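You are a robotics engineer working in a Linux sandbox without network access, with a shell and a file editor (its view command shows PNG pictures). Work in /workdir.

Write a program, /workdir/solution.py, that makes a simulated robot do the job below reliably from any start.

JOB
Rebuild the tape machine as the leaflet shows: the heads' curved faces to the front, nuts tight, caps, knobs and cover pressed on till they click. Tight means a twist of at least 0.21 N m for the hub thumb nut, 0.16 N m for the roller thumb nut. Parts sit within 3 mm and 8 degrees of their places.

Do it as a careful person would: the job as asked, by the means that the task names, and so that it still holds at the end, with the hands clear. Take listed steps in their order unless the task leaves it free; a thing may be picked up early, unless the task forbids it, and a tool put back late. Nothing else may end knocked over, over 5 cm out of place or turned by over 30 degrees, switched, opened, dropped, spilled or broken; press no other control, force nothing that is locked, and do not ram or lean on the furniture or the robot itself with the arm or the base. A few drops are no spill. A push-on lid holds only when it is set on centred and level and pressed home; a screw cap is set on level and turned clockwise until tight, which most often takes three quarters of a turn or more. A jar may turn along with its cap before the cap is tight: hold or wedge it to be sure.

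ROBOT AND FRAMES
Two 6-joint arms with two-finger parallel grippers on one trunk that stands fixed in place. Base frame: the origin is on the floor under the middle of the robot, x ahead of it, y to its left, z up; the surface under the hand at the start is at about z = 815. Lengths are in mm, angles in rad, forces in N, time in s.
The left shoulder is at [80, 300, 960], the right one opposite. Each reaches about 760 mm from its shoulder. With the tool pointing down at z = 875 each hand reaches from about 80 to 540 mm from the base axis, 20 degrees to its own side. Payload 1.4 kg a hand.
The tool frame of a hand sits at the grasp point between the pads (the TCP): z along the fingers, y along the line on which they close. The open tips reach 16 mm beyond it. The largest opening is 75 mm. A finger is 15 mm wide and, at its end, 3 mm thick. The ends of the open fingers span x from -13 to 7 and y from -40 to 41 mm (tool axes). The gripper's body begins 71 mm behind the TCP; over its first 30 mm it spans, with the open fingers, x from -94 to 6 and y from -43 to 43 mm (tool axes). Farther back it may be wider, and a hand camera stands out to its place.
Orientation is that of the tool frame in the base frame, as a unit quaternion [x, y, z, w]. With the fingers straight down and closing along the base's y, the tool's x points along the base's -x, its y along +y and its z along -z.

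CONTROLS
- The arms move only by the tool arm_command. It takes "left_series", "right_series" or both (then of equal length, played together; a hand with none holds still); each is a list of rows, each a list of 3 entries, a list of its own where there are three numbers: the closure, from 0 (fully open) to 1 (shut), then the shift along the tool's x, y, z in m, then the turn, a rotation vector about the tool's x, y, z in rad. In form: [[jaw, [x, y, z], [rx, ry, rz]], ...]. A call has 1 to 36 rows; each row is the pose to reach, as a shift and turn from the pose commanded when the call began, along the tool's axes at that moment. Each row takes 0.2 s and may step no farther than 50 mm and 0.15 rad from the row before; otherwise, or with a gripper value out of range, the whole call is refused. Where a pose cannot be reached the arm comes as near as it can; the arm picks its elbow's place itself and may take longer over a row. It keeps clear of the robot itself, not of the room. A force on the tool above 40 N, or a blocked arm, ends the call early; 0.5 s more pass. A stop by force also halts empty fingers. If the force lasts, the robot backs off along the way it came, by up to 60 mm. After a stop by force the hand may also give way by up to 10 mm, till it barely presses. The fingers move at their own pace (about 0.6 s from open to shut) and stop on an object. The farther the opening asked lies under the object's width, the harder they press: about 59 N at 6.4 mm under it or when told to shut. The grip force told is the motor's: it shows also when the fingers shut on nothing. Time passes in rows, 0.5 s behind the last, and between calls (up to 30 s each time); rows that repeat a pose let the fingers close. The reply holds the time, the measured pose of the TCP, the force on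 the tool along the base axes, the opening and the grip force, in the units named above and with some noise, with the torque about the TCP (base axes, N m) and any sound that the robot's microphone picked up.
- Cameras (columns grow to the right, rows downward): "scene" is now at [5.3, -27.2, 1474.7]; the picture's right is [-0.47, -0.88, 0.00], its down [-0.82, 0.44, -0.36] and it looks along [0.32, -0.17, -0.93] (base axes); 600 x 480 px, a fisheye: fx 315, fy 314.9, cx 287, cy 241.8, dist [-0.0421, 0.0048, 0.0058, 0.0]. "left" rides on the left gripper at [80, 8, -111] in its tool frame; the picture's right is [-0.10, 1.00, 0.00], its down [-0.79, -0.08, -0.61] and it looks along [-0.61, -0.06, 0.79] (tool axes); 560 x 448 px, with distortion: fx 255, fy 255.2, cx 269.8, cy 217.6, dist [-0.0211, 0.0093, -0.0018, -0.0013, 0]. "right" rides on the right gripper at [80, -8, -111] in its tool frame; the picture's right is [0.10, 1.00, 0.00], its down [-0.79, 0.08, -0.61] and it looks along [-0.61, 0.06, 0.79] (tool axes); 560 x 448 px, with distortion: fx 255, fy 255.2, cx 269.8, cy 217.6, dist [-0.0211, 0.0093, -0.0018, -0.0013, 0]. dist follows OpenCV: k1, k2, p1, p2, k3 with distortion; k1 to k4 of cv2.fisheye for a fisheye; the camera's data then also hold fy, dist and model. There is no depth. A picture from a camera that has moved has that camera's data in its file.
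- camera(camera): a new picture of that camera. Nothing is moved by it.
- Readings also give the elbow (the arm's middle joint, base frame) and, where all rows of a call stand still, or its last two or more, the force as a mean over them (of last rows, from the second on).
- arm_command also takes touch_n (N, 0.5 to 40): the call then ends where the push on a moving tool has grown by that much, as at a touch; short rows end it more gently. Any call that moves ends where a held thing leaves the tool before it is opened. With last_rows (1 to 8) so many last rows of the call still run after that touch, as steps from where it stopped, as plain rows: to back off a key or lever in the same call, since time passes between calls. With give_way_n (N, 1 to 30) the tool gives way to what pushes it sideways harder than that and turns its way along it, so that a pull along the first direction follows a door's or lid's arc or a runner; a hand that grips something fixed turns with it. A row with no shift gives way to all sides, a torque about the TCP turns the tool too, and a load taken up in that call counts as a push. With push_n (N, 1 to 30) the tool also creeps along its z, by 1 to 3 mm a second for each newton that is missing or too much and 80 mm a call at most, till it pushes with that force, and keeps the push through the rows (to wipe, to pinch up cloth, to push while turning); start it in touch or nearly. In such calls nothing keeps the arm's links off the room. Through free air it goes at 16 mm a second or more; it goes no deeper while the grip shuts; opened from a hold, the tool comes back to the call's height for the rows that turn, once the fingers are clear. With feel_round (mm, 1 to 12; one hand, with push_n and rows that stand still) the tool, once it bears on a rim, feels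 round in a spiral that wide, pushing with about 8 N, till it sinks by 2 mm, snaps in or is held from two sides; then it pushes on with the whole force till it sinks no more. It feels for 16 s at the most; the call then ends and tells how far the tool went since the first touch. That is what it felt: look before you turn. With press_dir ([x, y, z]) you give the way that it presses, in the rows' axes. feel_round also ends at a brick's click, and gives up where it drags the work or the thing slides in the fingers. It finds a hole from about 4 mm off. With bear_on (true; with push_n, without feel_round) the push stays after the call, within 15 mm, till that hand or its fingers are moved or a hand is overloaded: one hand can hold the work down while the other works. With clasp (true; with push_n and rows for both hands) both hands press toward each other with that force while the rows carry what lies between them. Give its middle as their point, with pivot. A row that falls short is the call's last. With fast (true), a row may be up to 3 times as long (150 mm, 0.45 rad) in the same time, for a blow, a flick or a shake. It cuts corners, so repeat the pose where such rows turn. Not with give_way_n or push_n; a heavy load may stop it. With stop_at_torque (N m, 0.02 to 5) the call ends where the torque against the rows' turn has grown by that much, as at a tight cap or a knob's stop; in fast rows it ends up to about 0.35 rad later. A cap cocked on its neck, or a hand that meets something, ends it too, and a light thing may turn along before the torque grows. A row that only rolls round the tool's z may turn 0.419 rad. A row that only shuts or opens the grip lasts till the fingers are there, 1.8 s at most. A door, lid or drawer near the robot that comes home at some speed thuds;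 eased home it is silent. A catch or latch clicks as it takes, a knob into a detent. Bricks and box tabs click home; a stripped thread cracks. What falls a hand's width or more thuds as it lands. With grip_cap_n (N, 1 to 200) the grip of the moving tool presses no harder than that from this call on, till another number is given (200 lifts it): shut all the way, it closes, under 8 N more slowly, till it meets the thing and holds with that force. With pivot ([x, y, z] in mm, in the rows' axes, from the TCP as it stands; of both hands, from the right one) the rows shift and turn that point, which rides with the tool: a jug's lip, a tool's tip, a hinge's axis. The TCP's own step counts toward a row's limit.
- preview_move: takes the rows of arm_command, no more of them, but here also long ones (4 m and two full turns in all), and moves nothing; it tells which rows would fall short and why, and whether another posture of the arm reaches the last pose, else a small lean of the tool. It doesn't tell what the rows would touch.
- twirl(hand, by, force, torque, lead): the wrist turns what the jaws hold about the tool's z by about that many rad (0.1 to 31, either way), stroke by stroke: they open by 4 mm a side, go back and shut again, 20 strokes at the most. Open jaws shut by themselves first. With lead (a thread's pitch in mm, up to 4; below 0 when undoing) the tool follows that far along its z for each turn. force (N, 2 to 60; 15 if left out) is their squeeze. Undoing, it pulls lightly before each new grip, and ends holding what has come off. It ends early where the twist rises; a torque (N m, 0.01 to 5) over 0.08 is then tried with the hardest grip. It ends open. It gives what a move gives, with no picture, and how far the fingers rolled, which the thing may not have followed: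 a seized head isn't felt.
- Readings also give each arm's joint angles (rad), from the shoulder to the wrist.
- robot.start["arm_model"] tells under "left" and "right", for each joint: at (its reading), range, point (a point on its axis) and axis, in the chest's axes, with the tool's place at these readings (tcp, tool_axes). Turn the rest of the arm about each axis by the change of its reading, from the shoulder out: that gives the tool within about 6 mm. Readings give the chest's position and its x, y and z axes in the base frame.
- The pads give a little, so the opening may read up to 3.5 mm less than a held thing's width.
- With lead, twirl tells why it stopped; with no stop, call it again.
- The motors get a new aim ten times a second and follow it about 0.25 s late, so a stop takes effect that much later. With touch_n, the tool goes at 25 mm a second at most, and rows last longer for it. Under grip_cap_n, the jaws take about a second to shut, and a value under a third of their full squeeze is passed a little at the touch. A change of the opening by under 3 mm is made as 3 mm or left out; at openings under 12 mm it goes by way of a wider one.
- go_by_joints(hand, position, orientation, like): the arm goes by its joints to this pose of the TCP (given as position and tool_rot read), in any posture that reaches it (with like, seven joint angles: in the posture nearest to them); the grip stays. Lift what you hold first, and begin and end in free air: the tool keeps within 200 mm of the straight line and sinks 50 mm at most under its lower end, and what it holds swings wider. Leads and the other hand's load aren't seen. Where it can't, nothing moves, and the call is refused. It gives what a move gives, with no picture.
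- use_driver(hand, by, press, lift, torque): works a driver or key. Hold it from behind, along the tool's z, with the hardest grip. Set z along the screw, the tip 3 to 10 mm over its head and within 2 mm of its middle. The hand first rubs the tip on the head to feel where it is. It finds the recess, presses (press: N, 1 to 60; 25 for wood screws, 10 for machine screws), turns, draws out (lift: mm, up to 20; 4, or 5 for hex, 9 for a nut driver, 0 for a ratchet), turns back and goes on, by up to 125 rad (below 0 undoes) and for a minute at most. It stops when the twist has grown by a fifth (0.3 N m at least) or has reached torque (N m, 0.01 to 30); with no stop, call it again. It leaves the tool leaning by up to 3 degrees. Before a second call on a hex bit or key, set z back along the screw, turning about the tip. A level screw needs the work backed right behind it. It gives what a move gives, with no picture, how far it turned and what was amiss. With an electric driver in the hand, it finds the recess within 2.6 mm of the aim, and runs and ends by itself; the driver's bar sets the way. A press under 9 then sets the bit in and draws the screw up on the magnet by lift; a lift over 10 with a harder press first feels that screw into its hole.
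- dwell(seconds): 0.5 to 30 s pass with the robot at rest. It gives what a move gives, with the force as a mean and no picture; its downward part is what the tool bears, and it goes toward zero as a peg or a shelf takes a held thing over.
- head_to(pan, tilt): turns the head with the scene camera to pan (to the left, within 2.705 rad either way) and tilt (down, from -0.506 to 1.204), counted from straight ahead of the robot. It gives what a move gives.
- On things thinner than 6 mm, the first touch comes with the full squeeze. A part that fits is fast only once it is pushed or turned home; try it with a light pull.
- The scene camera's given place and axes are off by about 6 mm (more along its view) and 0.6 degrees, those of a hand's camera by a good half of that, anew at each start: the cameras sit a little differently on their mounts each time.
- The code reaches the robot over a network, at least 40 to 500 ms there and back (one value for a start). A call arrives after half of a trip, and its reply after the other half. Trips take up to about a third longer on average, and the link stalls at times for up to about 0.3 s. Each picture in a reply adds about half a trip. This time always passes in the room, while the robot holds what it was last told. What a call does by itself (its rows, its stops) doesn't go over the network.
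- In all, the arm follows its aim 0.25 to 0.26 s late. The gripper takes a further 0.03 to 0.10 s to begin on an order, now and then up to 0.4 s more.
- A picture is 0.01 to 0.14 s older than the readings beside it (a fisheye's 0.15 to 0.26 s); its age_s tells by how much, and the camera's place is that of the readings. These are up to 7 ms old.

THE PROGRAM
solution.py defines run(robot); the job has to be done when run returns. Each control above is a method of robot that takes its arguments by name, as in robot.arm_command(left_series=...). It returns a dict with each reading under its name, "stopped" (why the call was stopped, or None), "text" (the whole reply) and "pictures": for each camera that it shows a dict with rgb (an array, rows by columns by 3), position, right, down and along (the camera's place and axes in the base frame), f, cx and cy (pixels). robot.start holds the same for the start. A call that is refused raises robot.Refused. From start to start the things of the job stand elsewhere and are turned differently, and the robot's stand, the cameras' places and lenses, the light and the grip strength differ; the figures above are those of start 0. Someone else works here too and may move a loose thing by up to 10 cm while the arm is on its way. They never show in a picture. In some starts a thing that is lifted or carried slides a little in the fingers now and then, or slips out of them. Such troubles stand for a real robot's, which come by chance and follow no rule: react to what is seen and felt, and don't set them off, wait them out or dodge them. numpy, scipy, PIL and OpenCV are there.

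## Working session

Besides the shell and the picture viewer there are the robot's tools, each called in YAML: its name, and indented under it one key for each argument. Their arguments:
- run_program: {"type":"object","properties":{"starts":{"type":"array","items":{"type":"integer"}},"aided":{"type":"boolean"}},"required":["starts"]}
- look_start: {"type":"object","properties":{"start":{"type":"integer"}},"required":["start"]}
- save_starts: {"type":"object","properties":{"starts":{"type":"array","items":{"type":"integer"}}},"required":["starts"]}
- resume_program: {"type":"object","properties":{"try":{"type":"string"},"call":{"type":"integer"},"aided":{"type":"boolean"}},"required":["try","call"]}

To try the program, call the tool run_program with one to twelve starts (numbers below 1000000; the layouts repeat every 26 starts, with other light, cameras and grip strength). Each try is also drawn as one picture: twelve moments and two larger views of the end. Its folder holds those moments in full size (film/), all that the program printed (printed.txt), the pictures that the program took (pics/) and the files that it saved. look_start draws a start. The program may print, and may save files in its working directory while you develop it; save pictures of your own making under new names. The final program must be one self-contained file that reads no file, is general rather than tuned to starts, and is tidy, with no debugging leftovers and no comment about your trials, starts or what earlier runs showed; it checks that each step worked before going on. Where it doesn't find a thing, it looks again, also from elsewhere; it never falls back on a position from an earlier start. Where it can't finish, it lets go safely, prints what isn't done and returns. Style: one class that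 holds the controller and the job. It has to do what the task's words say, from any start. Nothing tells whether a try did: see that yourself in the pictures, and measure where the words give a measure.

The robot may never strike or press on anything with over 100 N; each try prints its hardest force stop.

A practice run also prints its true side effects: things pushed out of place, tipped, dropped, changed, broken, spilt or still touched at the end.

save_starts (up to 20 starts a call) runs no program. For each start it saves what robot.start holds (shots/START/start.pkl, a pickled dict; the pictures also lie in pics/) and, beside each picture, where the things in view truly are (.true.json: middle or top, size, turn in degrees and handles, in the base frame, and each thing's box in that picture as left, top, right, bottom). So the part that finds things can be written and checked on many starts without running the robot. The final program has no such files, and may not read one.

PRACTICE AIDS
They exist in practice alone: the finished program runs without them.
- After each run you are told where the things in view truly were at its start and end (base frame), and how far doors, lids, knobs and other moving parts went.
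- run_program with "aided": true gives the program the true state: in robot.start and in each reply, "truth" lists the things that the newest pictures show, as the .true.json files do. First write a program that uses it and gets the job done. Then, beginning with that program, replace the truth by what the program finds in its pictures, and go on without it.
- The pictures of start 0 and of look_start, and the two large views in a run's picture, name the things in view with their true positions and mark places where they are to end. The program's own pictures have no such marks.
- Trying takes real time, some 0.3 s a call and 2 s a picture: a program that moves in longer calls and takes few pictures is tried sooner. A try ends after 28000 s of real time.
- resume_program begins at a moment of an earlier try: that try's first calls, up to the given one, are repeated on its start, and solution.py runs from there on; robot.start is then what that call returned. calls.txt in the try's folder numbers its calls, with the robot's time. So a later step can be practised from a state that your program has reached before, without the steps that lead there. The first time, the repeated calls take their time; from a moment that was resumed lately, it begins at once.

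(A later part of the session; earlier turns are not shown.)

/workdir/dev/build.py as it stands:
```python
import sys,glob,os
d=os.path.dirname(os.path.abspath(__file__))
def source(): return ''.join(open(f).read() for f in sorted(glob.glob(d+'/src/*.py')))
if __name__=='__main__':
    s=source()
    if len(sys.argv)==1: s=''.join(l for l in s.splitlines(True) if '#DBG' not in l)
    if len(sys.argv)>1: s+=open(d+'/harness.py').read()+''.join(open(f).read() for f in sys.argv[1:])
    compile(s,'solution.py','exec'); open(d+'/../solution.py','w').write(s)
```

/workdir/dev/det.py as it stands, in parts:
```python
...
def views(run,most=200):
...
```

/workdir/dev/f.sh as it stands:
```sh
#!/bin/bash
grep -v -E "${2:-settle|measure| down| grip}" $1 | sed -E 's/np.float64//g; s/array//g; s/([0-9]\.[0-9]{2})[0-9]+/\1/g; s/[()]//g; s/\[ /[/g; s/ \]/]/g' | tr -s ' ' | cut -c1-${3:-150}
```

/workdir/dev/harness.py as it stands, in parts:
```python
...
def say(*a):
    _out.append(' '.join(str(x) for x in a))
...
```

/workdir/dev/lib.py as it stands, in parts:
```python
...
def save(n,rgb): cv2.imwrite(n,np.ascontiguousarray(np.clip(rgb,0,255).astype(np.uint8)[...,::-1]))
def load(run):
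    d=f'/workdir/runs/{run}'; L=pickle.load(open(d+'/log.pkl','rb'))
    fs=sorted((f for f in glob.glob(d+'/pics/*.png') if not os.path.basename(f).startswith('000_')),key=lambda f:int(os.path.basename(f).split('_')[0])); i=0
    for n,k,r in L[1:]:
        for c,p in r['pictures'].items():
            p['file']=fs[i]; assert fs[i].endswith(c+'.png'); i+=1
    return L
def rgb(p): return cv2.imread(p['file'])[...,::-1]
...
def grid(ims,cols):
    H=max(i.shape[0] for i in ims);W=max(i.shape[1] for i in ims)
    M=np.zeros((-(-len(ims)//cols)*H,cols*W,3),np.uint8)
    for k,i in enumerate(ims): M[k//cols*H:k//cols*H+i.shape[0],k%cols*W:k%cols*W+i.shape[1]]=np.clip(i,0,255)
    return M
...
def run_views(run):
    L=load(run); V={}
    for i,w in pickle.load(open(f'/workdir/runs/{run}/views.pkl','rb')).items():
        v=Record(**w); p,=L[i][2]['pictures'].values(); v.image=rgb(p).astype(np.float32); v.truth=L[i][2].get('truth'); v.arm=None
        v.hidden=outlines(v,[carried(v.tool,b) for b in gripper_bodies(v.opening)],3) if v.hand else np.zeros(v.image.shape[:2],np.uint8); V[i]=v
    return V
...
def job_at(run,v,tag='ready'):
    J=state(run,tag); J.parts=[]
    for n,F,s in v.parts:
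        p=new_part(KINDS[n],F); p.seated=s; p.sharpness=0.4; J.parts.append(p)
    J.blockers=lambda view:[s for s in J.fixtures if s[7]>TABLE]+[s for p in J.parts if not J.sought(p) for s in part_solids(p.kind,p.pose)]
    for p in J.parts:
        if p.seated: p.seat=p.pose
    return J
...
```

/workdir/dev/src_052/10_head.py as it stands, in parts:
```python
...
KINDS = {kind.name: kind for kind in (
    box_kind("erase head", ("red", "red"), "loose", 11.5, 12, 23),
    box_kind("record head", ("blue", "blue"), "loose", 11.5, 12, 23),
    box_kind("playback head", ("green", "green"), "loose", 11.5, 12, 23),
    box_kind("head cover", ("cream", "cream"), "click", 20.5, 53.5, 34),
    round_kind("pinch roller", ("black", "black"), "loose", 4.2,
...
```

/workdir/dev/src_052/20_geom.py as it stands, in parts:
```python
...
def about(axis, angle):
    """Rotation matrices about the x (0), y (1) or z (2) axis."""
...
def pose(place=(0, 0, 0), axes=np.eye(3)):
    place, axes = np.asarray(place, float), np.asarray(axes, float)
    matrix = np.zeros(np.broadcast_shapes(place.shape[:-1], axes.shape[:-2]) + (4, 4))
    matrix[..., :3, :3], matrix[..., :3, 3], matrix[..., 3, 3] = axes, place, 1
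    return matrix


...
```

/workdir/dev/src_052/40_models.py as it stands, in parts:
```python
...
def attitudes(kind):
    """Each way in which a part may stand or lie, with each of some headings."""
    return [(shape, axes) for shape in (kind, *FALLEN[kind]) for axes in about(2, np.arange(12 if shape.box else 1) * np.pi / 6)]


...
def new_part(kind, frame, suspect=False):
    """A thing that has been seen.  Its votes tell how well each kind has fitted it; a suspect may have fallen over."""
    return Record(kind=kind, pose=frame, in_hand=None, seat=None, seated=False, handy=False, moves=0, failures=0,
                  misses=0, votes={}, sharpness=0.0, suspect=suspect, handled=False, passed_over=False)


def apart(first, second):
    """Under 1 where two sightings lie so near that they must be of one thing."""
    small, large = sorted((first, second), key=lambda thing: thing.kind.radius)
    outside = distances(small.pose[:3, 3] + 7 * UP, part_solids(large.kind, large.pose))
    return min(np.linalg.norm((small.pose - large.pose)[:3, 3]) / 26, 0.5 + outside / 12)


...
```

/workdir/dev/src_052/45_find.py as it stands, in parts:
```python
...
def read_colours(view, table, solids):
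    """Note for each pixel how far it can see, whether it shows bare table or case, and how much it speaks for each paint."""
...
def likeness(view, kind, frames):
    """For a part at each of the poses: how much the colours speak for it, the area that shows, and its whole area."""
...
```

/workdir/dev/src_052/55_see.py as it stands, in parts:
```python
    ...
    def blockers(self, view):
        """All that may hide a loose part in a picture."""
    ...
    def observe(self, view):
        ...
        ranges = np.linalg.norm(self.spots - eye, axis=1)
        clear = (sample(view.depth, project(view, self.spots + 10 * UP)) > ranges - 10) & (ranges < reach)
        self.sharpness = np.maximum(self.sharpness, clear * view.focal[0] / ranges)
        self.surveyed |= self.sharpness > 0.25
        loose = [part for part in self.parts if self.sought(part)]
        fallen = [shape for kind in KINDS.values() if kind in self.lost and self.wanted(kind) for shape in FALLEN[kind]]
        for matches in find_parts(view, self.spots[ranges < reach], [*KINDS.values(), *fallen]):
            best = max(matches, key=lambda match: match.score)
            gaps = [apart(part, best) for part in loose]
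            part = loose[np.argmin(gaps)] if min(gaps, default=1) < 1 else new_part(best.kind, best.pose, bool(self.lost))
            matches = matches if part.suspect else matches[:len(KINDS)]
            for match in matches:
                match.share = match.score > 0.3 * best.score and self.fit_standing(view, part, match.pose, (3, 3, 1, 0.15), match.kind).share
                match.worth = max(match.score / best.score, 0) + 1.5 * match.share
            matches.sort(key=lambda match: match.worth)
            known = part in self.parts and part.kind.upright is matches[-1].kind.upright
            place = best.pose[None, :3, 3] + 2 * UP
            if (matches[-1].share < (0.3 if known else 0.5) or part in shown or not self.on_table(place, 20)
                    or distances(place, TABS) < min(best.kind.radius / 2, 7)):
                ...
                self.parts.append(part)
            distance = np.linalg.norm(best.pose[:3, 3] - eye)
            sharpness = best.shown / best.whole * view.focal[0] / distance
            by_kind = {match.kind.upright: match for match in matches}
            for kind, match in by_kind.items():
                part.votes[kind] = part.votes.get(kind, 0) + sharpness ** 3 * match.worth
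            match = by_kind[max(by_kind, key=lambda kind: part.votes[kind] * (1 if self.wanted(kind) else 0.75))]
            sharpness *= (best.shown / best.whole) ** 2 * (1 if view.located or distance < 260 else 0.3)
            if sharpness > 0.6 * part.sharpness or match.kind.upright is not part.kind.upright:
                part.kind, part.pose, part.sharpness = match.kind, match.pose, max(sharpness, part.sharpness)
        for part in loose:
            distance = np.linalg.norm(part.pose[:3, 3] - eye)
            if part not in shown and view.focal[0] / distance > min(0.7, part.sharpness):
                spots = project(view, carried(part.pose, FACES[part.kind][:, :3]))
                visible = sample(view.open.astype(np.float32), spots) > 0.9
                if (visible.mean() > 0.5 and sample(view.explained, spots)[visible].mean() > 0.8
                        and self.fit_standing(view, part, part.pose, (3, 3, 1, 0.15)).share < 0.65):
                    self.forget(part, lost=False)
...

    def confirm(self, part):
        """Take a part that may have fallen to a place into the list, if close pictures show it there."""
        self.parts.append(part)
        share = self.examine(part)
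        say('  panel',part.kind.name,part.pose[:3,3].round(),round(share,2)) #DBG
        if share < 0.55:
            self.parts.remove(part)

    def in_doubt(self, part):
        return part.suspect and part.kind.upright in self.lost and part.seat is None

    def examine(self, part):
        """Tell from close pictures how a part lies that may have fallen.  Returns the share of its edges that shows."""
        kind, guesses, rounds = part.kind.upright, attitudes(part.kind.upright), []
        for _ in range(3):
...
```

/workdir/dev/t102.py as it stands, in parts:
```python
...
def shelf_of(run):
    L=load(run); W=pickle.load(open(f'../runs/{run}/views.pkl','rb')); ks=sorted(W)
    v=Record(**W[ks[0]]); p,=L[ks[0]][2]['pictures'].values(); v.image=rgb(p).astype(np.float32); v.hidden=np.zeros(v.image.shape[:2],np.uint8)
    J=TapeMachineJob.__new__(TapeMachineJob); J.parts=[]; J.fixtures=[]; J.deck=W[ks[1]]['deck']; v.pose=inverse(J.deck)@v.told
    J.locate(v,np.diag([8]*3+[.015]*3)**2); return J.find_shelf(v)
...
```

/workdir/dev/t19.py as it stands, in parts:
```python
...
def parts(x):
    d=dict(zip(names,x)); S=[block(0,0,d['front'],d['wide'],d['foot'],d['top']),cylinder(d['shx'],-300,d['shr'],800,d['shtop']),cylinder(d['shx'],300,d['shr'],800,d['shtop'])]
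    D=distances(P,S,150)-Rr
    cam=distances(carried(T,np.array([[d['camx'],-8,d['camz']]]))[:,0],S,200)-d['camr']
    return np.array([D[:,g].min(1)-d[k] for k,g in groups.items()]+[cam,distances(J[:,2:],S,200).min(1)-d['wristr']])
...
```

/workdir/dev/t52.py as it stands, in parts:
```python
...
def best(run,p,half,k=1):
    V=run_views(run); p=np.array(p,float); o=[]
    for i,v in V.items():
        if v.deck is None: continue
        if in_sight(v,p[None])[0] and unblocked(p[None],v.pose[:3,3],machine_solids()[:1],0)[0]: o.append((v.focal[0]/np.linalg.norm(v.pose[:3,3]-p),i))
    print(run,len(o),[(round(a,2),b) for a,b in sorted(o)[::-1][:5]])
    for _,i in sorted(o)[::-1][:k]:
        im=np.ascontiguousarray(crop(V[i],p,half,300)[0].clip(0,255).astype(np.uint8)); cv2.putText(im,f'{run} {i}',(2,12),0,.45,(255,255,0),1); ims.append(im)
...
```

```bash
cd /workdir/dev; export OMP_NUM_THREADS=1; cat > t146.py <<'EOF'
from lib import *
L=load('053_start1042'); ims=[]
idx=[i for i,(n,k,r) in enumerate(L) if i and r['pictures']]
for want in (50,64,200,204,433,818):
    i=min(idx,key=lambda j:abs(j-want)); c,p=list(L[i][2]['pictures'].items())[0]; im=np.ascontiguousarray(rgb(p)[::-1,::-1]); cv2.putText(im,f'{i} {c}',(4,16),0,.5,(255,255,0),1); ims.append(im)
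save('m.png',grid(ims,3))
EOF
python3 t146.py; ./f.sh ../runs/053_start1042/out.txt "settle" 150 | awk '/== push capstan sleeve 187/{f=1} f' | head -24
```

```text
== push capstan sleeve 187.7 49 [-156. 142.] 'right', -1.25, True, [0., 1.], 135.0, 47, 2.1, [-0., 0., 1.]
 held 50 True [0. -0.2 0.5] [0.2 -0.4 -0.2 0.3] 95 100 
 against -1.6 [-1.87 -0.16 79.59] [0.9 1.7 -0.1]
 lowered 53 [1. -0.32 -2. ] [0.2 0.3 0.2]
 lowered 27 [-0.01 -0.06 -0.25] [0.2 -1.2 0.7]
 lowered 0 [0.08 0.23 0.02] [0.9 1.4 -0.2]
 pushed 0 [-0.44 0.08 0.77] [1.1 0. 0.4]
 pushed 35 [-0.24 2.74 0.34] [-0.5 -2.3 0.3]
 pushed 70 [-0.04 0.63 -0.08] [-0.8 -1.3 -0.4]
 pushed 105 [0.38 -1.08 -0.59] [-0.7 -2.7 -0.7]
 pushed 140 [-0.01 -0.13 -0.54] [-1. -2.4 -0.1]
 held 63 False [0.2 0.1 -0.4] [-0.3 0.1 0.1 -0.2] 88 100 
 now True capstan sleeve [-58. 326.] T[-98. -50. 0.] 0
== regrip head cover right 235.3 66 -1.0 0.32 0.98 0.0 [90. 150. 0.] 0.98
 held 67 True [-0.3 0.1 -0.1] [0. 0.1 0.4 -0.2] 92 100 
 touch [-1.82 0. -0.86] [6.2 6.8 2.8]
 swung [0.52 -0.51 -2.01] [1.4 1.4 0.5] 40.3
 held 73 False [0. 0.2 1.1] [0. 0.3 -1.1 0.7] 66 74 
 held 75 False [0.1 -0.1 0.6] [0.3 -0.3 0. 0.4] 72 74 
READY 262.8 2 MISS capstan sleeve[-155 142]; MISS head cover[-141 -349]; EXTRA head cover[-81 -339]; EXTRA level knob[-126 362]; EXTRA capstan sleeve[
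== erase head 262.8 78 [-119. 318.] True 'right', 2.3, 2.5, 'pitch', -0.3, ''
 measure 79 False [2.1 1.8 2.] [-5.4 3.1 0.9] 76 94
 measure 83 False [2.2 2. 2.2] [-1.1 0. -0.] 59 71
 down [-3.33 -1.7 -4.5]
```

View /workdir/dev/m.png

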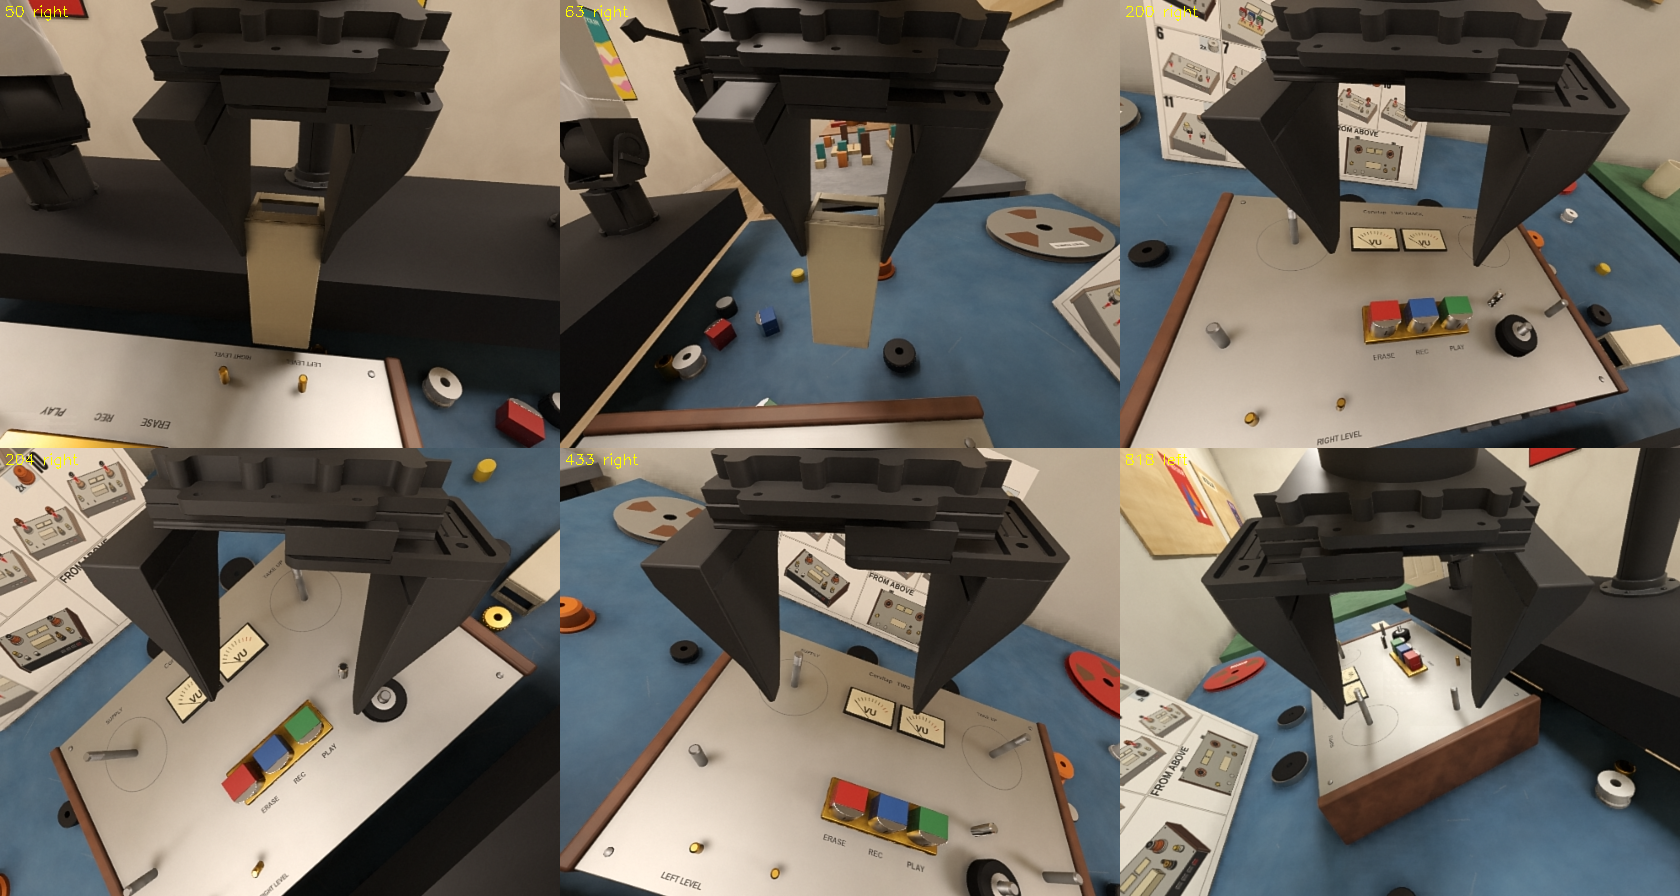

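```bash
cd /workdir/dev; cat src/45_find.py | sed -n 1,175p; grep -n "^def apart" -A8 src/*.py | cut -d- -f3-; grep -n "^def new_part" -A8 src/*.py | cut -d- -f3-
```

```text
# ---------------------------------------------------------------------------------------------------- finding things

def part_faces(kind):
    """Spots on a part that may show, as rows of place (3), normal (3), area and the number of their paint."""
    shape, paints = kind.upright, list(PAINTS)
    top, side, steel, black = (paints.index(paint) for paint in (*shape.paints, "steel", "black"))
    half, step = shape.box or (shape.grip / 2,) * 2, max(2.5, shape.radius / 5.5)
    x, y = (np.ravel(a) for a in np.meshgrid(*((np.arange(n) + 0.5) / n * 2 * h - h for h in half for n in [round(2 * h / step)])))
    area, radius, head = 4 * half[0] * half[1] / len(x), np.hypot(x, y), shape.name in HEAD_HUES
    if shape.box:
        along = np.linspace(-0.8, 0.8, 5)
        rim = np.vstack([vectors(*pair, 0) for s in (1, -1) for pair in ((along, s), (s, along))])
        normals, rim = np.trunc(rim), rim * (*half, 0)
        plain = (rim[:, 0] > -5.5) | (not head)
        rim, normals = rim[plain], normals[plain]
        widths, bright = np.abs(normals[:, :2]) @ half[::-1] * 2 / 5, head & (x < -5.5)
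        on_top = on_foot = (x > head_front(y)) | (not head)
        holes = head & (np.min([np.hypot(x - hole[0], y - hole[1]) for hole in HEAD_HOLES], 0) < 2.3)
    else:
        normals = circle(14)
        rim, widths = normals * half[0], np.full(14, 2 * np.pi * half[0] / 14)
        on_foot, holes, bright = radius < half[0] - 0.5, radius < shape.bore, (radius < 9.3) & (shape.name == "pinch roller")
        on_top = on_foot & (radius > shape.profile[-1, 0])
    faces = [np.column_stack([vectors(x, y, z), np.tile(normal, (len(x), 1)), np.full(len(x), area), paint])[kept]
             for z, normal, paint, kept in ((shape.height, UP, np.where(bright, steel, top), on_top),
                                            (0, -UP, np.select([holes, bright], [black, steel], side), on_foot))]
    for share in (0.2, 0.5, 0.8)[shape.fit == "screw":]:
        faces.append(np.column_stack([rim + share * shape.height * UP, normals, widths * shape.height / 3, np.full(len(rim), side)]))
    if head and kind.attitude[2, 0] < -0.5:
        faces.append(np.array([(head_front(y), y, z, -1, 0, 0, 58, steel) for y in (-7, 0, 7) for z in (5, 11.5, 18)]))
    faces = np.vstack(faces)
    faces[:, :3], faces[:, 3:6] = carried(kind.attitude, faces[:, :3]), faces[:, 3:6] @ kind.attitude[:3, :3].T
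    faces[:, 7] += faces[:, 5] < 0.6
    return faces[faces[:, 5] > -0.5]


FACES = {shape: part_faces(shape) for kind in KINDS.values() for shape in (kind, *FALLEN[kind])}


def tones(image):
    """Colours as brightness, redness and greenness."""
    red, green, blue = np.moveaxis(np.log(image + 8), -1, 0)
    return np.stack([(red + green + blue) / 3, red - blue, green - (red + blue) / 2], -1)


PANEL_GRID = plan_grid(4 - DECK_HALF, DECK_HALF - 4, 2, 8.0)


def panel_tones(view):
    return tones(sample(cv2.GaussianBlur(view.image, (0, 0), 0.8), project(view, PANEL_GRID)))


def tone_density(tone, paint):
    """How likely tones, taken against the table's, are for a paint: its middle tone and its spread."""
    middle, spread = np.array(paint, np.float32).reshape(2, 3)
    return (1 + (((tone - middle) / spread) ** 2).sum(-1) / 5) ** -4 * (0.073 / spread.prod())


def head_spots():
    """Spots on a head, as rows of place (3), normal (3) and 1 where they are coloured, 0 where they are steel."""
    across, along, heights = np.array([-9.5, -5, 0, 5, 9.5]), np.array([[-2.0], [3], [8]]), np.array([[5.0], [11], [18]])
    patches = [(vectors(head_front(across), across, heights), unit(vectors(-1, across / 9, 0)), 0),
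               (vectors(11.5, 0.8 * across, heights), (1, 0, 0), 1)]
    for side, end in ((1, 23), (-1, 0)):
        patches += [(vectors(-8, across / 2, end), side * UP, 0), (vectors(along, 0.8 * across, end), side * UP, 1),
                    (vectors(along.T, 12 * side, heights), (0, side, 0), 1)]
    return np.vstack([np.concatenate([places, normals + 0 * places, coloured + 0 * places[..., :1]], -1).reshape(-1, 7)
                      for places, normals, coloured in patches])


HEAD_SPOTS = head_spots()


def face_contrast(view, kind, frame):
    """How much more of its colour a head shows on its body than on its steel face, where a pose has these."""
    frame = frame @ kind.attitude
    places = carried(frame, HEAD_SPOTS[:, :3])
    facing = np.maximum(((HEAD_SPOTS[:, 3:6] @ frame[:3, :3].T) * unit(view.pose[:3, 3] - places)).sum(1) - 0.1, 0) + 1e-6
    hues = tones(sample(view.image, project(view, places))) @ HEAD_HUES[kind.name]
    body, face = facing * HEAD_SPOTS[:, 6], facing * (1 - HEAD_SPOTS[:, 6])
    return (np.average(hues, weights=body) - np.average(hues, weights=face)) * min(face.sum() / 0.3, 1)


def rim_contrast(view, frame):
    """How plainly a standing head's steel top ends where a pose has its curved rim."""
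    across = np.linspace(-7, 7, 7)
    inner, outer = (tones(sample(view.image, project(view, carried(frame, vectors(head_front(across) + step, across, 23)))))
                    for step in (1.8, -1.8))
    return np.linalg.norm((inner - outer).mean(0) * (0.3, 1, 1))


def end_contrast(view, kind, frame):
    """How plainly a part that is steel at one end and black at the other shows the end that a pose turns up."""
    ring = circle(14) * kind.radius
    end, ground = (np.median(tones(sample(view.image, project(view, carried(frame, spots))))[:, 0])
                   for spots in (0.6 * ring + kind.height * UP, 1.7 * ring))
    lightness = end - ground + 0.5 * (frame[2, 3] > TABLE / 2)
    return lightness if (kind.paints[0] == "steel") == (kind is kind.upright) else -lightness


def merit(view, kind, fit):
    """How well a fit shows a part, by its edges and its colours."""
    contrast = 1.0
    if kind.name in HEAD_HUES:
        contrast = face_contrast(view, kind, fit.pose)
    elif set(kind.paints) == {"steel", "black"} and not kind.box:
        contrast = end_contrast(view, kind, fit.pose)
    return fit.hits * fit.share * (0.3 + np.clip(contrast, -0.15, 0.3))


def lines_of_sight(view):
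    """The direction in which every other pixel of every other row looks."""
    def direction(slopes):
        size = np.linalg.norm(slopes, axis=-1, keepdims=True) + 1e-9
        return np.concatenate([slopes * np.sin(size) / size, np.cos(size)] if view.fisheye else [slopes, 1 + 0 * size], -1)

    wanted = np.stack(np.meshgrid(*(np.arange(0.5, count, 2) for count in view.image.shape[1::-1])), -1)
    slopes = (wanted - view.centre) / view.focal
    for _ in range(4):
        slopes += (wanted - pixels(view, direction(slopes))) / view.focal
    return unit(direction(slopes)) @ view.pose[:3, :3].T


def read_colours(view, table, solids):
    """Note for each pixel how far it can see, whether it shows bare table or case, and how much it speaks for each paint."""
    def enlarged(layer):
        return cv2.resize(layer.astype(np.float32), view.image.shape[1::-1], interpolation=cv2.INTER_NEAREST)

    eye, rays = view.pose[:3, 3], lines_of_sight(view)
    to_table = (TABLE - eye[2]) / np.minimum(rays[..., 2], -1e-3)
    blocked = first_hits(eye, rays, solids, 2.0)
    blocked[rays @ view.pose[:3, 2] < 0.45] = 0
    view.depth = enlarged(np.minimum(blocked, 2000)) * (view.hidden == 0)
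    ground = eye + rays * to_table[..., None]
    view.solids, margin = [[*solid[:6], TABLE - 50, solid[7]] for solid in solids if solid[6] == TABLE], 6 if view.located else 14
    clear = (to_table < first_hits(eye, rays, view.solids, margin)) & (to_table < blocked)
    view.open = (enlarged(clear & (distances(ground - 20 * UP, [table]) < -10)) > 0) & (view.hidden == 0)
    case = (enlarged(first_hits(eye, rays, view.solids[:1], margin) < np.minimum(to_table, blocked)) > 0) & (view.hidden == 0)
    shaded = enlarged(distances(ground + UP, [solid for solid in solids if solid[4] > 100 and solid[7] > TABLE + 30], 60) < 60)
    tone = tones(cv2.GaussianBlur(view.image, (0, 0), 0.6))
    near = view.open & (enlarged((np.abs(ground[..., :2] - (20, 0)) < (210, 560)).all(-1)) > 0)
    if near.sum() < 2000:
        return False
    tone -= np.median(tone[near], 0)
    for widening in (2.5, 1.5):
        bare = np.exp(-((tone / np.multiply(BARE_TABLE[3:], widening)) ** 2).sum(-1) / 2) * view.open
        sums = cv2.GaussianBlur(cv2.resize(np.dstack([tone * bare[..., None], bare]), None, None, 0.125, 0.125, cv2.INTER_AREA), (0, 0), 5)
        tone -= cv2.resize(sums[..., :3] / (sums[..., 3:] + 0.02), view.image.shape[1::-1])
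    tone[view.image.min(2) > 238] = (0.6, 0.5, -0.035)
    table_only, other = 0.9 * tone_density(tone, BARE_TABLE), 0.1 * tone_density(tone, ANY_PAINT)
    bare = table_only + 0.15 * (np.maximum(shaded, case) * sum(tone_density(tone, paint) for paint in SHADOWS)
                                + case * sum(tone_density(tone, paint) for paint in CASE_PAINTS))
    view.tone, view.known = tone, view.open | case
    view.bare, view.explained = ((density / (density + other) * view.known).astype(np.float32) for density in (bare, table_only))
    view.evidence = [(np.log(0.15 + 0.85 * tone_density(tone, paint) / (bare + other)) * np.where(view.known, 1, 0.25)).astype(np.float32)
                     for paint in PAINTS.values()]
    return True


def likeness(view, kind, frames):
    """For a part at each of the poses: how much the colours speak for it, the area that shows, and its whole area."""
    faces = FACES[kind]
    points = carried(frames, faces[:, :3])
    toward = view.pose[:3, 3] - points
    spots, distance = project(view, points), np.linalg.norm(toward, axis=-1)
    area = np.maximum(((faces[:, 3:6] @ np.swapaxes(frames[:, :3, :3], 1, 2)) * toward).sum(-1), 0) / distance * faces[:, 6]
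    shown = area * (sample(view.depth, spots) > distance - 4)
    score = sum((sample(view.evidence[int(paint)], spots[:, faces[:, 7] == paint]) * shown[:, faces[:, 7] == paint]).sum(1)
                for paint in set(faces[:, 7]))
    return score, shown.sum(1), area.sum(1)


def best_match(view, kind, places):
src/40_models.py:124:def apart(first, second):
    """Under 1 where two sightings lie so near that they must be of one thing."""
    small, large = sorted((first, second), key=lambda thing: thing.kind.radius)
    outside = distances(small.pose[:3, 3] + 7 * UP, part_solids(large.kind, large.pose))
    return min(np.linalg.norm((small.pose - large.pose)[:3, 3]) / 26, 0.5 + outside / 12)


def head_front(across):
    """The x of a head's curved face."""
src/40_models.py:118:def new_part(kind, frame, suspect=False):
    """A thing that has been seen.  Its votes tell how well each kind has fitted it; a suspect may have fallen over."""
    return Record(kind=kind, pose=frame, in_hand=None, seat=None, seated=False, handy=False, moves=0, failures=0,
                  misses=0, votes={}, sharpness=0.0, suspect=suspect, handled=False, passed_over=False)


def apart(first, second):
    """Under 1 where two sightings lie so near that they must be of one thing."""
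    small, large = sorted((first, second), key=lambda thing: thing.kind.radius)
```

```bash
cd /workdir/dev; sed -n 175,235p src/45_find.py; grep -n "def fit_standing" -A26 src/*.py | cut -d- -f3-; grep -n "^PAINTS" -A14 src/10_head.py; grep -n "^KINDS" -A16 src/10_head.py
```

```text
def best_match(view, kind, places):
    """The pose near some places at which a part fits the colours best."""
    yaws = np.arange(0, np.pi * (1 if kind is COVER else 2), np.pi / 6) if kind.box else np.zeros(1)
    frames = pose(places[:, None], about(2, yaws)).reshape(-1, 4, 4)
    step, match = max(3.0, kind.radius / 6), None
    while step > 0.6:
        score, shown, whole = likeness(view, kind, frames)
        score += 150 * np.minimum(distances(carried(frames, part_hull(kind)[::2]), view.solids).min(1) + 3, 0)
        best = np.argmax(score)
        if match and score[best] < match.score + 1:
            step /= 2
        match = Record(kind=kind, pose=frames[best], score=score[best], shown=shown[best], whole=whole[best])
        turns = np.array([0, 1, -1] if kind.box else [0]) * step / kind.radius
        frames = (match.pose @ pose(NEIGHBOURS[:, None] * step, about(2, turns))).reshape(-1, 4, 4)
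    if np.linalg.norm(match.pose[:3, 3] - places.mean(0)) > kind.radius + 15:
        match.score = min(match.score, 0)
    return match


def find_parts(view, places, kinds):
    """What stands at any of the places: for each thing, the best match of each of the kinds."""
    eye, found = view.pose[:3, 3], []
    foreign = cv2.GaussianBlur(view.known - view.bare, (0, 0), 1)
    in_view = sample(view.depth, project(view, places + 14 * UP)) > np.linalg.norm(places - eye, axis=-1) - 20
    places = places[in_view & (np.max([sample(foreign, project(view, places + height * UP)) for height in (8, 13)], 0) > 0.4)]
    if not 0 < len(places) < 30000:
        return found
    scores = np.max([likeness(view, kind, pose(places))[0] for kind in kinds if kind is not COVER], 0)
    for _ in range(40):
        if scores.max() < 40:
            break
        place = places[np.argmax(scores)]
        off = np.linalg.norm(places - place, axis=1)
        matches = [best_match(view, kind, places[off < kind.radius + 4][::1 + int(kind.radius ** 2 / 150)]) for kind in kinds]
        best = max(matches, key=lambda match: match.score)
        hull = carried(best.pose, part_hull(best.kind))
        covered, around = (outlines(view, [hull], margin) for margin in (2, int(6 + 12 * view.focal[0] / np.linalg.norm(place - eye))))
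        around = (around > covered) & view.known
        if (best.score > 0.6 * best.shown and best.shown > 0.2 * best.whole and view.known[covered > 0].mean() > 0.3
                and view.bare[around].sum() > 0.4 * around.sum()):
            found.append(matches)
            view.explained = np.maximum(view.explained, covered)
            for layer in view.evidence:
                layer[covered > 0] = np.minimum(layer[covered > 0], 0)
        scores[(off < 8) | (sample(covered, project(view, places + 10 * UP)) > 0)] = 0
    return found


def leaflet_solids(frame):
    """The leaflet leans back on its stand; the frame lies in the middle of its front edge."""
    return [block(*(frame[:2, 3] + frame[:2, 0] * (96 + 12 * step)), 96 - 12 * step, 210, TABLE, TABLE + 53 * (step + 1), heading_of(frame))
            for step in range(5)]


def find_furnishings(views, shelf):
    """The table's top, which may run on under the robot's shelf, and as solids the leaflet and the other large things on it."""
    def foreignness(points):
        """1 where the pictures show no bare table, -1 where they do, 0 where they can't tell."""
        return np.mean([sample(view.open * (1 - 2 * view.explained), project(view, points)) for view in views], 0)

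    grid = plan_grid((-500, -1000), (900, 1000), 5, TABLE)
src/70_act.py:4:    def fit_standing(self, view, part, frame, spreads, kind=None):
        """Fit a part that stands near a pose to a picture, with these doubts about its x, y, z and yaw."""
        kind = kind or part.kind
        edges = part_edges(kind, (inverse(frame) @ view.pose)[:3, 3])
        edges = edges[unblocked(carried(frame, edges[:, :3]), view.pose[:3, 3], self.solids(without=part), slack=6)]

        def frame_for(values):
            return pose(values[..., :3]) @ frame @ pose(axes=about(2, values[..., 3]))

        fit = fit_edges(view, lambda eye: edges, lambda values: swollen(frame_for(values), kind, values[..., 4]),
                        np.diag([*spreads[:3], spreads[3] if kind.box else 1e-3, SIZE_DOUBT]) ** 2,
                        reaches=(10, 7, 5, 3, 2, 2)[2 * (max(spreads) < 2.5):])
        fit.pose = frame_for(fit.values)
        fit.merit = merit(view, kind, fit)
        return fit

    def measure(self, view, part, spread):
        """Correct a standing part's place, and the hand's height, by a picture.  Returns whether that shows it.

        A head's coloured body looks the same both ways round, so it is turned about that, and its rim decides.
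        """
        spreads, head = (spread, spread, np.clip(view.doubt[2], 0.4, 3.0), 0.15), part.kind.name in HEAD_HUES
        turns = np.arange(12 if part.kind.upright is part.kind and part.kind.box and spread > 3 else 1) * np.pi / 6
        middle = head * np.array([HEAD_HOLES[0][0], 0, 0])
        fit = max((self.fit_standing(view, part, start, spreads) for start in part.pose @ pose(middle, about(2, turns)) @ pose(-middle)),
                  key=lambda fit: fit.merit * (0.3 + head * min(rim_contrast(view, fit.pose), 0.3)))
        if fit.share < 0.65 and fit.seen > 40:
82:PAINTS = {  # brightness, redness and greenness against the table's, and the spread of each
83-    "black": (-0.9, 0.48, -0.04, 0.35, 0.12, 0.04), "black shade": (-1.25, 0.15, -0.03, 0.45, 0.2, 0.04),
84-    "blue": (0, -0.25, -0.07, 0.2, 0.15, 0.04), "blue shade": (-0.9, -0.5, -0.05, 0.3, 0.2, 0.04),
85-    "brass": (-0.16, 1.3, 0.12, 0.3, 0.4, 0.1), "brass shade": (-0.75, 0.8, 0.14, 0.3, 0.45, 0.1),
86-    "cream": (0.6, 0.57, -0.02, 0.15, 0.08, 0.03), "cream shade": (0.03, 0.57, -0.01, 0.3, 0.12, 0.03),
87-    "green": (-0.1, 0.33, 0.36, 0.2, 0.12, 0.12), "green shade": (-0.9, 0, 0.3, 0.3, 0.2, 0.12),
88-    "orange": (0.04, 1.55, 0.04, 0.2, 0.35, 0.06), "orange shade": (-0.5, 1.9, 0.03, 0.3, 0.4, 0.08),
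89-    "red": (-0.13, 1.3, -0.41, 0.2, 0.3, 0.12), "red shade": (-0.85, 1.05, -0.48, 0.3, 0.35, 0.15),
90-    "steel": (0.2, 0.49, -0.04, 0.28, 0.12, 0.03), "steel shade": (-0.45, 0.15, -0.03, 0.35, 0.2, 0.03),
91-    "white": (0.58, 0.43, -0.05, 0.15, 0.08, 0.03), "white shade": (0.2, 0.43, -0.05, 0.3, 0.1, 0.03),
92-    "yellow": (0.25, 1.2, 0.23, 0.15, 0.35, 0.08), "yellow shade": (-0.15, 1.25, 0.26, 0.25, 0.4, 0.1)}
93-HEAD_HUES = {"erase head": (0, 0.15, -1), "record head": (0, -0.6, 0), "playback head": (0, 0, 1)}
94-BARE_TABLE, ANY_PAINT = (-0.05, 0, 0, 0.2, 0.05, 0.02), (-0.2, 0.5, 0, 0.7, 0.6, 0.15)
95-SHADOWS = [(-0.5, 0.03, 0, 0.25, 0.06, 0.02), (-1.2, 0.23, 0, 0.25, 0.06, 0.03)]
96-CASE_PAINTS = [(-0.5, 0.7, -0.1, 0.45, 0.28, 0.03), (-0.8, 0.42, -0.03, 0.35, 0.14, 0.03), (0.3, 0.6, -0.03, 0.13, 0.07, 0.02)]
57:KINDS = {kind.name: kind for kind in (
58-    box_kind("erase head", ("red", "red"), "loose", 11.5, 12, 23),
59-    box_kind("record head", ("blue", "blue"), "loose", 11.5, 12, 23),
60-    box_kind("playback head", ("green", "green"), "loose", 11.5, 12, 23),
61-    box_kind("head cover", ("cream", "cream"), "click", 20.5, 53.5, 34),
62-    round_kind("pinch roller", ("black", "black"), "loose", 4.2,
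63-               (16, 0, 0), (18, 2, 0), (18, 18, 0), (16, 20, 0), (9.3, 20, 1), (4.2, 20, 1)),
64-    round_kind("capstan sleeve", ("brass", "brass"), "loose", 4.05,
65-               (7.6, 0, 1), (8, 0.4, 0), (8, 23.6, 0), (7.6, 24, 0), (4.05, 24, 1)),
66-    round_kind("roller thumb nut", ("brass", "brass"), "screw", 4.05,
67-               (8, 0, 1), (8, 4.5, 0), (12.6, 4.5, 0), (13, 4.9, 0), (13, 14.8, 0), (11.8, 16, 0), (4.05, 16, 1),
68-               floor=3.5, torque=0.16, pitch=1.4),
69-    round_kind("guide roller", ("white", "white"), "loose", 4.1,
70-               (14, 0, 1), (14, 4, 1), (12.35, 5.5, 0), (12.35, 14.5, 0), (14, 16, 0), (14, 20, 1), (4.1, 20, 1)),
71-    round_kind("roller cap", ("yellow", "yellow"), "click", 4.1, (9.7, 0, 0), (10, 0.3, 0), (10, 12.5, 0), (8.8, 14, 0)),
72-    round_kind("reel table", ("black", "steel"), "loose", 4.1,
73-               (27, 0, 1), (28, 1, 0), (28, 12.3, 0), (25.8, 12.3, 1), (25.8, 14, 0)),
```

```bash
cd /workdir/dev; grep -c "top of" ../runs/*/out.txt | grep -v ":0" | sed 's/..\/runs\///' | tr '\n' ' '; echo; grep -E "^  panel" ../runs/*/out.txt | sed 's/..\/runs\///;s/\/out.txt//' | awk '{print}' | cut -c1-100 | awk -F'[][]' '{split($2,a," "); if (a[3]+0>3) print}' | awk '{k=$1; c[k]++; if (c[k]<4) print}' | head -40; cat ec.py | head -50
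```

```text
039_start185/out.txt:1 039_start186/out.txt:3 039_start189/out.txt:2 040_start182/out.txt:1 050_start1012/out.txt:25 053_start1042/out.txt:8 053_start1049/out.txt:3 
039_start185:  panel level knob [-40. -17.  33.] 0.99
039_start186:  panel playback head [-47. -11.  28.] 0.65
039_start186:  panel level knob [-37. -15.  33.] 0.98
039_start189:  panel playback head [-42.  40.  28.] 0.84
039_start189:  panel level knob [-36.  38.  35.] 0.96
040_start182:  panel level knob [-41.   8.  33.] 0.9
050_start1012:  panel roller thumb nut [-47. -32.  28.] 0.67
050_start1012:  panel roller thumb nut [-49.  29.  29.] 0.55
050_start1012:  panel roller thumb nut [-46. -40.  28.] 0.69
053_start1042:  panel capstan sleeve [-46.  38.  30.] 0.79
053_start1042:  panel capstan sleeve [-48.  33.  30.] 0.58
053_start1042:  panel capstan sleeve [-42.  35.  30.] 0.74
053_start1049:  panel guide roller [-48.  -3.  28.] 0.62
def check(J,part):
    t=truth_of(J,J.robot,part.kind.name,(part.pose if part.seat is None else part.seat)[:3,3]); return '' if t is None else f'T{t[0].round()} {t[2]}'
TapeMachineJob.check=check
def report(J):
    n,d,T=J.layout; out=[]; used=set()
    for name,x,y,yaw in T:
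        if name not in KINDS: continue
        c=np.array([x,y])-d; e,j=min((np.linalg.norm(p.pose[:2,3]-c),j) for j,p in enumerate(J.parts)); p=J.parts[j]
        if e>25: out.append(f"MISS {name}{c.astype(int)}"); continue
        used.add(j)
        if p.kind.name!=name: out.append(f"{name}->{p.kind.name}")
        elif e>12: out.append(f"off {name} {e:.0f}")
    return '; '.join(out+[f'EXTRA {p.kind.name}{p.pose[:2,3].astype(int)}' for j,p in enumerate(J.parts) if j not in used])
def set_layout(J,robot):
    T=robot.start['truth']
    n=max(LAYOUTS,key=lambda n:sum(any(t['name']==u[0] and abs(t['centre'][0]-u[1])+abs(t['centre'][1]-u[2])<4 for u in LAYOUTS[n][1]) for t in T))
    d,T=LAYOUTS[n]; d=np.array((d[0]-1,d[1]-3)); J.true_deck=np.r_[d,815.]; J.layout=(n,d,T)
```

```bash
cd /workdir/dev; export OMP_NUM_THREADS=1; cat > t147.py <<'EOF'
from lib import *
import re
for f in sorted(glob.glob('../runs/0[345]*/out.txt')):
    run=f.split('/')[2]; lines=open(f).read().split('\n')
    if not any(l.startswith('  panel') for l in lines) or not os.path.exists(f'../runs/{run}/views.pkl'): continue
    try: V=run_views(run)
    except Exception as e: print(run,'x',e); continue
    n=0
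    for i,l in enumerate(lines):
        if not l.startswith('  panel'): continue
        share=float(l.split()[-1])
        if share<.55: continue
        n+=1
        if n>4: break
        ex=[x for x in lines[max(i-8,0):i] if x.startswith('  examine')][-3:]; out=[]
        for x in ex:
            m=re.match(r'  examine (\d+) (\w+) ([a-z ]+) \[([^\]]*)\] \[([^\]]*)\] (\S+)',x)
            v=V[int(m[1])]; kind=KINDS[m[3]]; att=np.array(m[4].split(),float); p=np.array(m[5].split(),float)
            shape=min((s for s,a in attitudes(kind)),key=lambda s:np.abs(s.attitude[2,:3]-att).sum())
            try: J=job_at(run,v)
            except Exception as e: out.append('nostate'); continue
            J.parts=[q for q in J.parts if q.seated]
            ok=read_colours(v,J.table,J.blockers(v))
            if not ok: out.append('unread'); continue
            s,sh,w=likeness(v,shape,pose(p,about(2,float(m[6])))[None]); out.append(f'{s[0]/max(sh[0],1):.2f}({sh[0]/w[0]:.1f})')
        print(run,re.sub(r' +',' ',l[8:]),'|',' '.join(out),'|',ex[-1].split('T')[-1] if 'T[' in ex[-1] else '-')
EOF
timeout 560 python3 t147.py
```

```text
Traceback (most recent call last):
  File "/workdir/dev/t147.py", line 11, in <module>
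    share=float(l.split()[-1])
ValueError: could not convert string to float: '-151.]'
```

```bash
cd /workdir/dev; export OMP_NUM_THREADS=1; sed -i "s/        share=float(l.split()\[-1\])/        if ']' in l.split()[-1]: continue\n        share=float(l.split()[-1])/" t147.py; timeout 560 python3 t147.py 2>&1 | tail -50
```

```text
039_start185 level knob [-40. -17. 33.] 0.99 | nostate nostate nostate | [ 1. -0.  1.] 0
039_start186 playback head [-47. -11. 28.] 0.65 | nostate nostate nostate | [-54. -53. -27.] 90
039_start186 playback head [-102. -64. 0.] 0.93 | nostate nostate nostate | [1. 0. 0.] 90
039_start186 level knob [-37. -15. 33.] 0.98 | nostate nostate nostate | [ 0. -1.  1.] 0
039_start189 playback head [-46. -37. 0.] 0.61 | nostate nostate nostate | [ 6. 76. 28.] 0
039_start189 playback head [-42. 40. 28.] 0.84 | nostate nostate nostate | [ 2. -1. -0.] 0
039_start189 level knob [-36. 38. 35.] 0.96 | nostate nostate nostate | [ 1. -0. -1.] 0
040_start182 level knob [-41. 8. 33.] 0.9 | nostate nostate nostate | [ 1. -0.  1.] 0
042_start317 level knob [-54. 87. 0.] 0.95 | 1.21(1.0) 1.24(1.0) 1.27(1.0) | [1. 0. 2.] 90
043_start315 capstan sleeve [-38. -82. 0.] 0.99 | 2.94(0.6) 2.40(1.0) 2.75(1.0) | [ 1. -1.  0.] 0
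049_start1002 roller thumb nut [ -49. -119. 0.] 0.88 | 3.61(0.9) 4.16(0.9) 3.91(0.9) | -
050_start1012 roller thumb nut [-47. -32. 28.] 0.67 | 0.48(1.0) 0.49(1.0) 0.22(1.0) | -
050_start1012 roller thumb nut [-49. 29. 29.] 0.55 | 0.14(1.0) 0.29(1.0) 0.05(1.0) | -
050_start1012 roller thumb nut [-46. -40. 28.] 0.69 | 0.29(1.0) 0.52(1.0) -0.02(1.0) | -
050_start1012 roller thumb nut [-71. -98. 20.] 0.6 | 0.02(1.0) -0.05(1.0) 0.11(1.0) | -
050_start1013 capstan sleeve [-100. -68. 0.] 0.95 | 3.98(1.0) 4.04(1.0) 3.98(1.0) | [ 1. -0. -5.] 90
051_start1037 capstan sleeve [-10. 65. 0.] 0.85 | 2.25(1.0) 3.43(1.0) 3.95(1.0) | [ 0.  0. -5.] 90
053_start1042 capstan sleeve [-46. 38. 30.] 0.79 | 0.12(1.0) 0.15(1.0) -0.24(1.0) | [-110.  238. -105.] 0
053_start1042 capstan sleeve [-48. 33. 30.] 0.58 | 0.35(1.0) 0.21(1.0) 0.20(1.0) | -
053_start1042 capstan sleeve [-42. 35. 30.] 0.74 | 0.26(1.0) 0.23(1.0) 0.01(1.0) | -
053_start1042 capstan sleeve [-43. 34. 30.] 0.82 | 0.15(1.0) 0.21(1.0) -0.08(1.0) | -
053_start1049 guide roller [-48. -3. 28.] 0.62 | 0.06(1.0) -0.14(1.0) -0.01(1.0) | [ 238.  210. -103.] 0
```

```bash
cd /workdir/dev; export OMP_NUM_THREADS=1; python3 - <<'EOF'
s=open('t147.py').read()
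s=s.replace("try: J=job_at(run,v)","try: J=job_at(run if os.path.exists(f'../runs/{run}/state_ready.pkl') else [d.split('/')[2] for d in sorted(glob.glob('../runs/0[45]*/state_ready.pkl')) if int(d.split('/')[2].split('start')[1])%26==int(run.split('start')[1])%26][-1],v)")
s=s.replace("glob.glob('../runs/0[345]*/out.txt')","glob.glob('../runs/03[89]*/out.txt')+glob.glob('../runs/040*/out.txt')")
open('t148.py','w').write(s)
EOF
timeout 560 python3 t148.py 2>&1 | tail -30
```

```text
039_start185 level knob [-40. -17. 33.] 0.99 | 1.07(1.0) 1.20(1.0) 1.11(1.0) | [ 1. -0.  1.] 0
039_start186 playback head [-47. -11. 28.] 0.65 | -0.11(1.0) 0.02(1.0) -0.18(1.0) | [-54. -53. -27.] 90
039_start186 playback head [-102. -64. 0.] 0.93 | 6.81(1.0) 6.94(1.0) 5.51(1.0) | [1. 0. 0.] 90
039_start186 level knob [-37. -15. 33.] 0.98 | 1.16(1.0) 1.22(1.0) 1.21(1.0) | [ 0. -1.  1.] 0
039_start189 playback head [-46. -37. 0.] 0.61 | -0.99(1.0) -1.33(0.9) -1.15(1.0) | [ 6. 76. 28.] 0
039_start189 playback head [-42. 40. 28.] 0.84 | 2.13(1.0) 2.86(1.0) 1.67(1.0) | [ 2. -1. -0.] 0
039_start189 level knob [-36. 38. 35.] 0.96 | 1.28(1.0) 1.23(1.0) 1.02(1.0) | [ 1. -0. -1.] 0
040_start182 level knob [-41. 8. 33.] 0.9 | 1.10(1.0) 1.29(1.0) 1.15(1.0) | [ 1. -0.  1.] 0
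```

```bash
cd /workdir/dev; export OMP_NUM_THREADS=1; python3 - <<'EOF'
p='src/55_see.py'; s=open(p).read()
old=s[s.index('    def confirm(self, part):'):s.index('    def in_doubt(self, part):')]
new='''    def confirm(self, part):
        """Take a part that may have fallen to a place into the list, if close pictures show its edges and colours there."""
        self.parts.append(part)
        share, view = self.examine(part), self.working.last_view
        self.parts.remove(part)
        if read_colours(view, self.table, self.blockers(view)):
            score, shown, _ = likeness(view, part.kind, part.pose[None])
            say('  colour',round(share,2),(score/np.maximum(shown,1)).round(2)) #DBG
            share -= 0.45 * np.clip(1 - score[0] / max(shown[0], 1), 0, 1)
        say('  panel',part.kind.name,part.pose[:3,3].round(),round(share,2)) #DBG
        if share > 0.55:
            self.parts.append(part)

'''
s=s.replace(old,new)
old='''            if sharpness > 0.6 * part.sharpness or match.kind.upright is not part.kind.upright:
'''
new='''            if match.score > 0 and (sharpness > 0.6 * part.sharpness or match.kind.upright is not part.kind.upright):
'''
assert old in s
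s=s.replace(old,new)
old='''            gaps = [apart(part, best) for part in loose]
            part = loose[np.argmin(gaps)] if min(gaps, default=1) < 1 else new_part(best.kind, best.pose, bool(self.lost))
'''
assert old in s
open(p,'w').write(s)
EOF
grep -n "last_view" src/*.py | cut -c1-170; ./f.sh ../runs/053_start1051/out.txt "zzz" 170 | grep -B12 -A6 TROUBLE
```

```text
src/50_class.py:34:                     rows=[], bias=np.eye(4), fell_short=False, viewpoints=None, last_view=None, setbacks=[])
src/50_class.py:248:        view.angles, view.fit, arm.offset, arm.last_view = angles, fit, view.tool @ inverse(true_tool(arm, angles)), view
src/55_see.py:133:        share, view = self.examine(part), self.working.last_view
src/55_see.py:188:            angles, view, load = self.viewpoints(arm), arm.last_view, self.load_points(arm)
 peck [0. 1.5] [0.16 0.71 25.81] 25.8 6.8
 peck [1.75 -0.25] [0.2 -0.24 25.9] 25.8 5.1
 peck [-1.5 1.] [-0.44 0.44 22.86] 25.8 1.9
 home [-0.25 -0.24 1.35] [1.3 -0.7 1.1]
 home [0.05 -0.14 0.25] [0.9 -0.8 3.3]
 height 374 True 0.1 felt 0.3 [-0.1 0.5] 0.0 160 208 askew [0.3 0.4 -0.5] 160 208 T[1. 0. 0.] 0
== hub adaptor 984.2 375 [102. -483.] True 'right', 0.0, 0.1, 'pitch', 0.2, ''
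 measure 377 False [1.4 1.7 1.5] [2.9 -0.6 0.9] 165 219
 settle [0.64 -6.27 -6.71]
 settle [0.43 1.17 2.08]
 measure 380 False [1.4 1.8 1.6] [0.6 0.8 -0.5] 188 210
 down [0.75 2.19 -3.68]
 TROUBLE 1002.1 stopped in row 4 right hand: the force on the tool passed its limit at 40 N the readings are from after the stop; the commanded pose is now the measured o
== hub adaptor 1006.8 385 [102. -487.] True 'right', 0.2, 0.3, 'pitch', 0.2, ''
 measure 386 False [0.9 0.9 0.6] [2.2 3. -0.] 178 223
 settle [-0.56 -0.55 -5.43]
 settle [1.04 -2.11 4.47]
 settle [0.04 0.96 -1.51]
 measure 390 False [1. 1. 0.4] [0.2 -0.1 -0.1] 187 210
```

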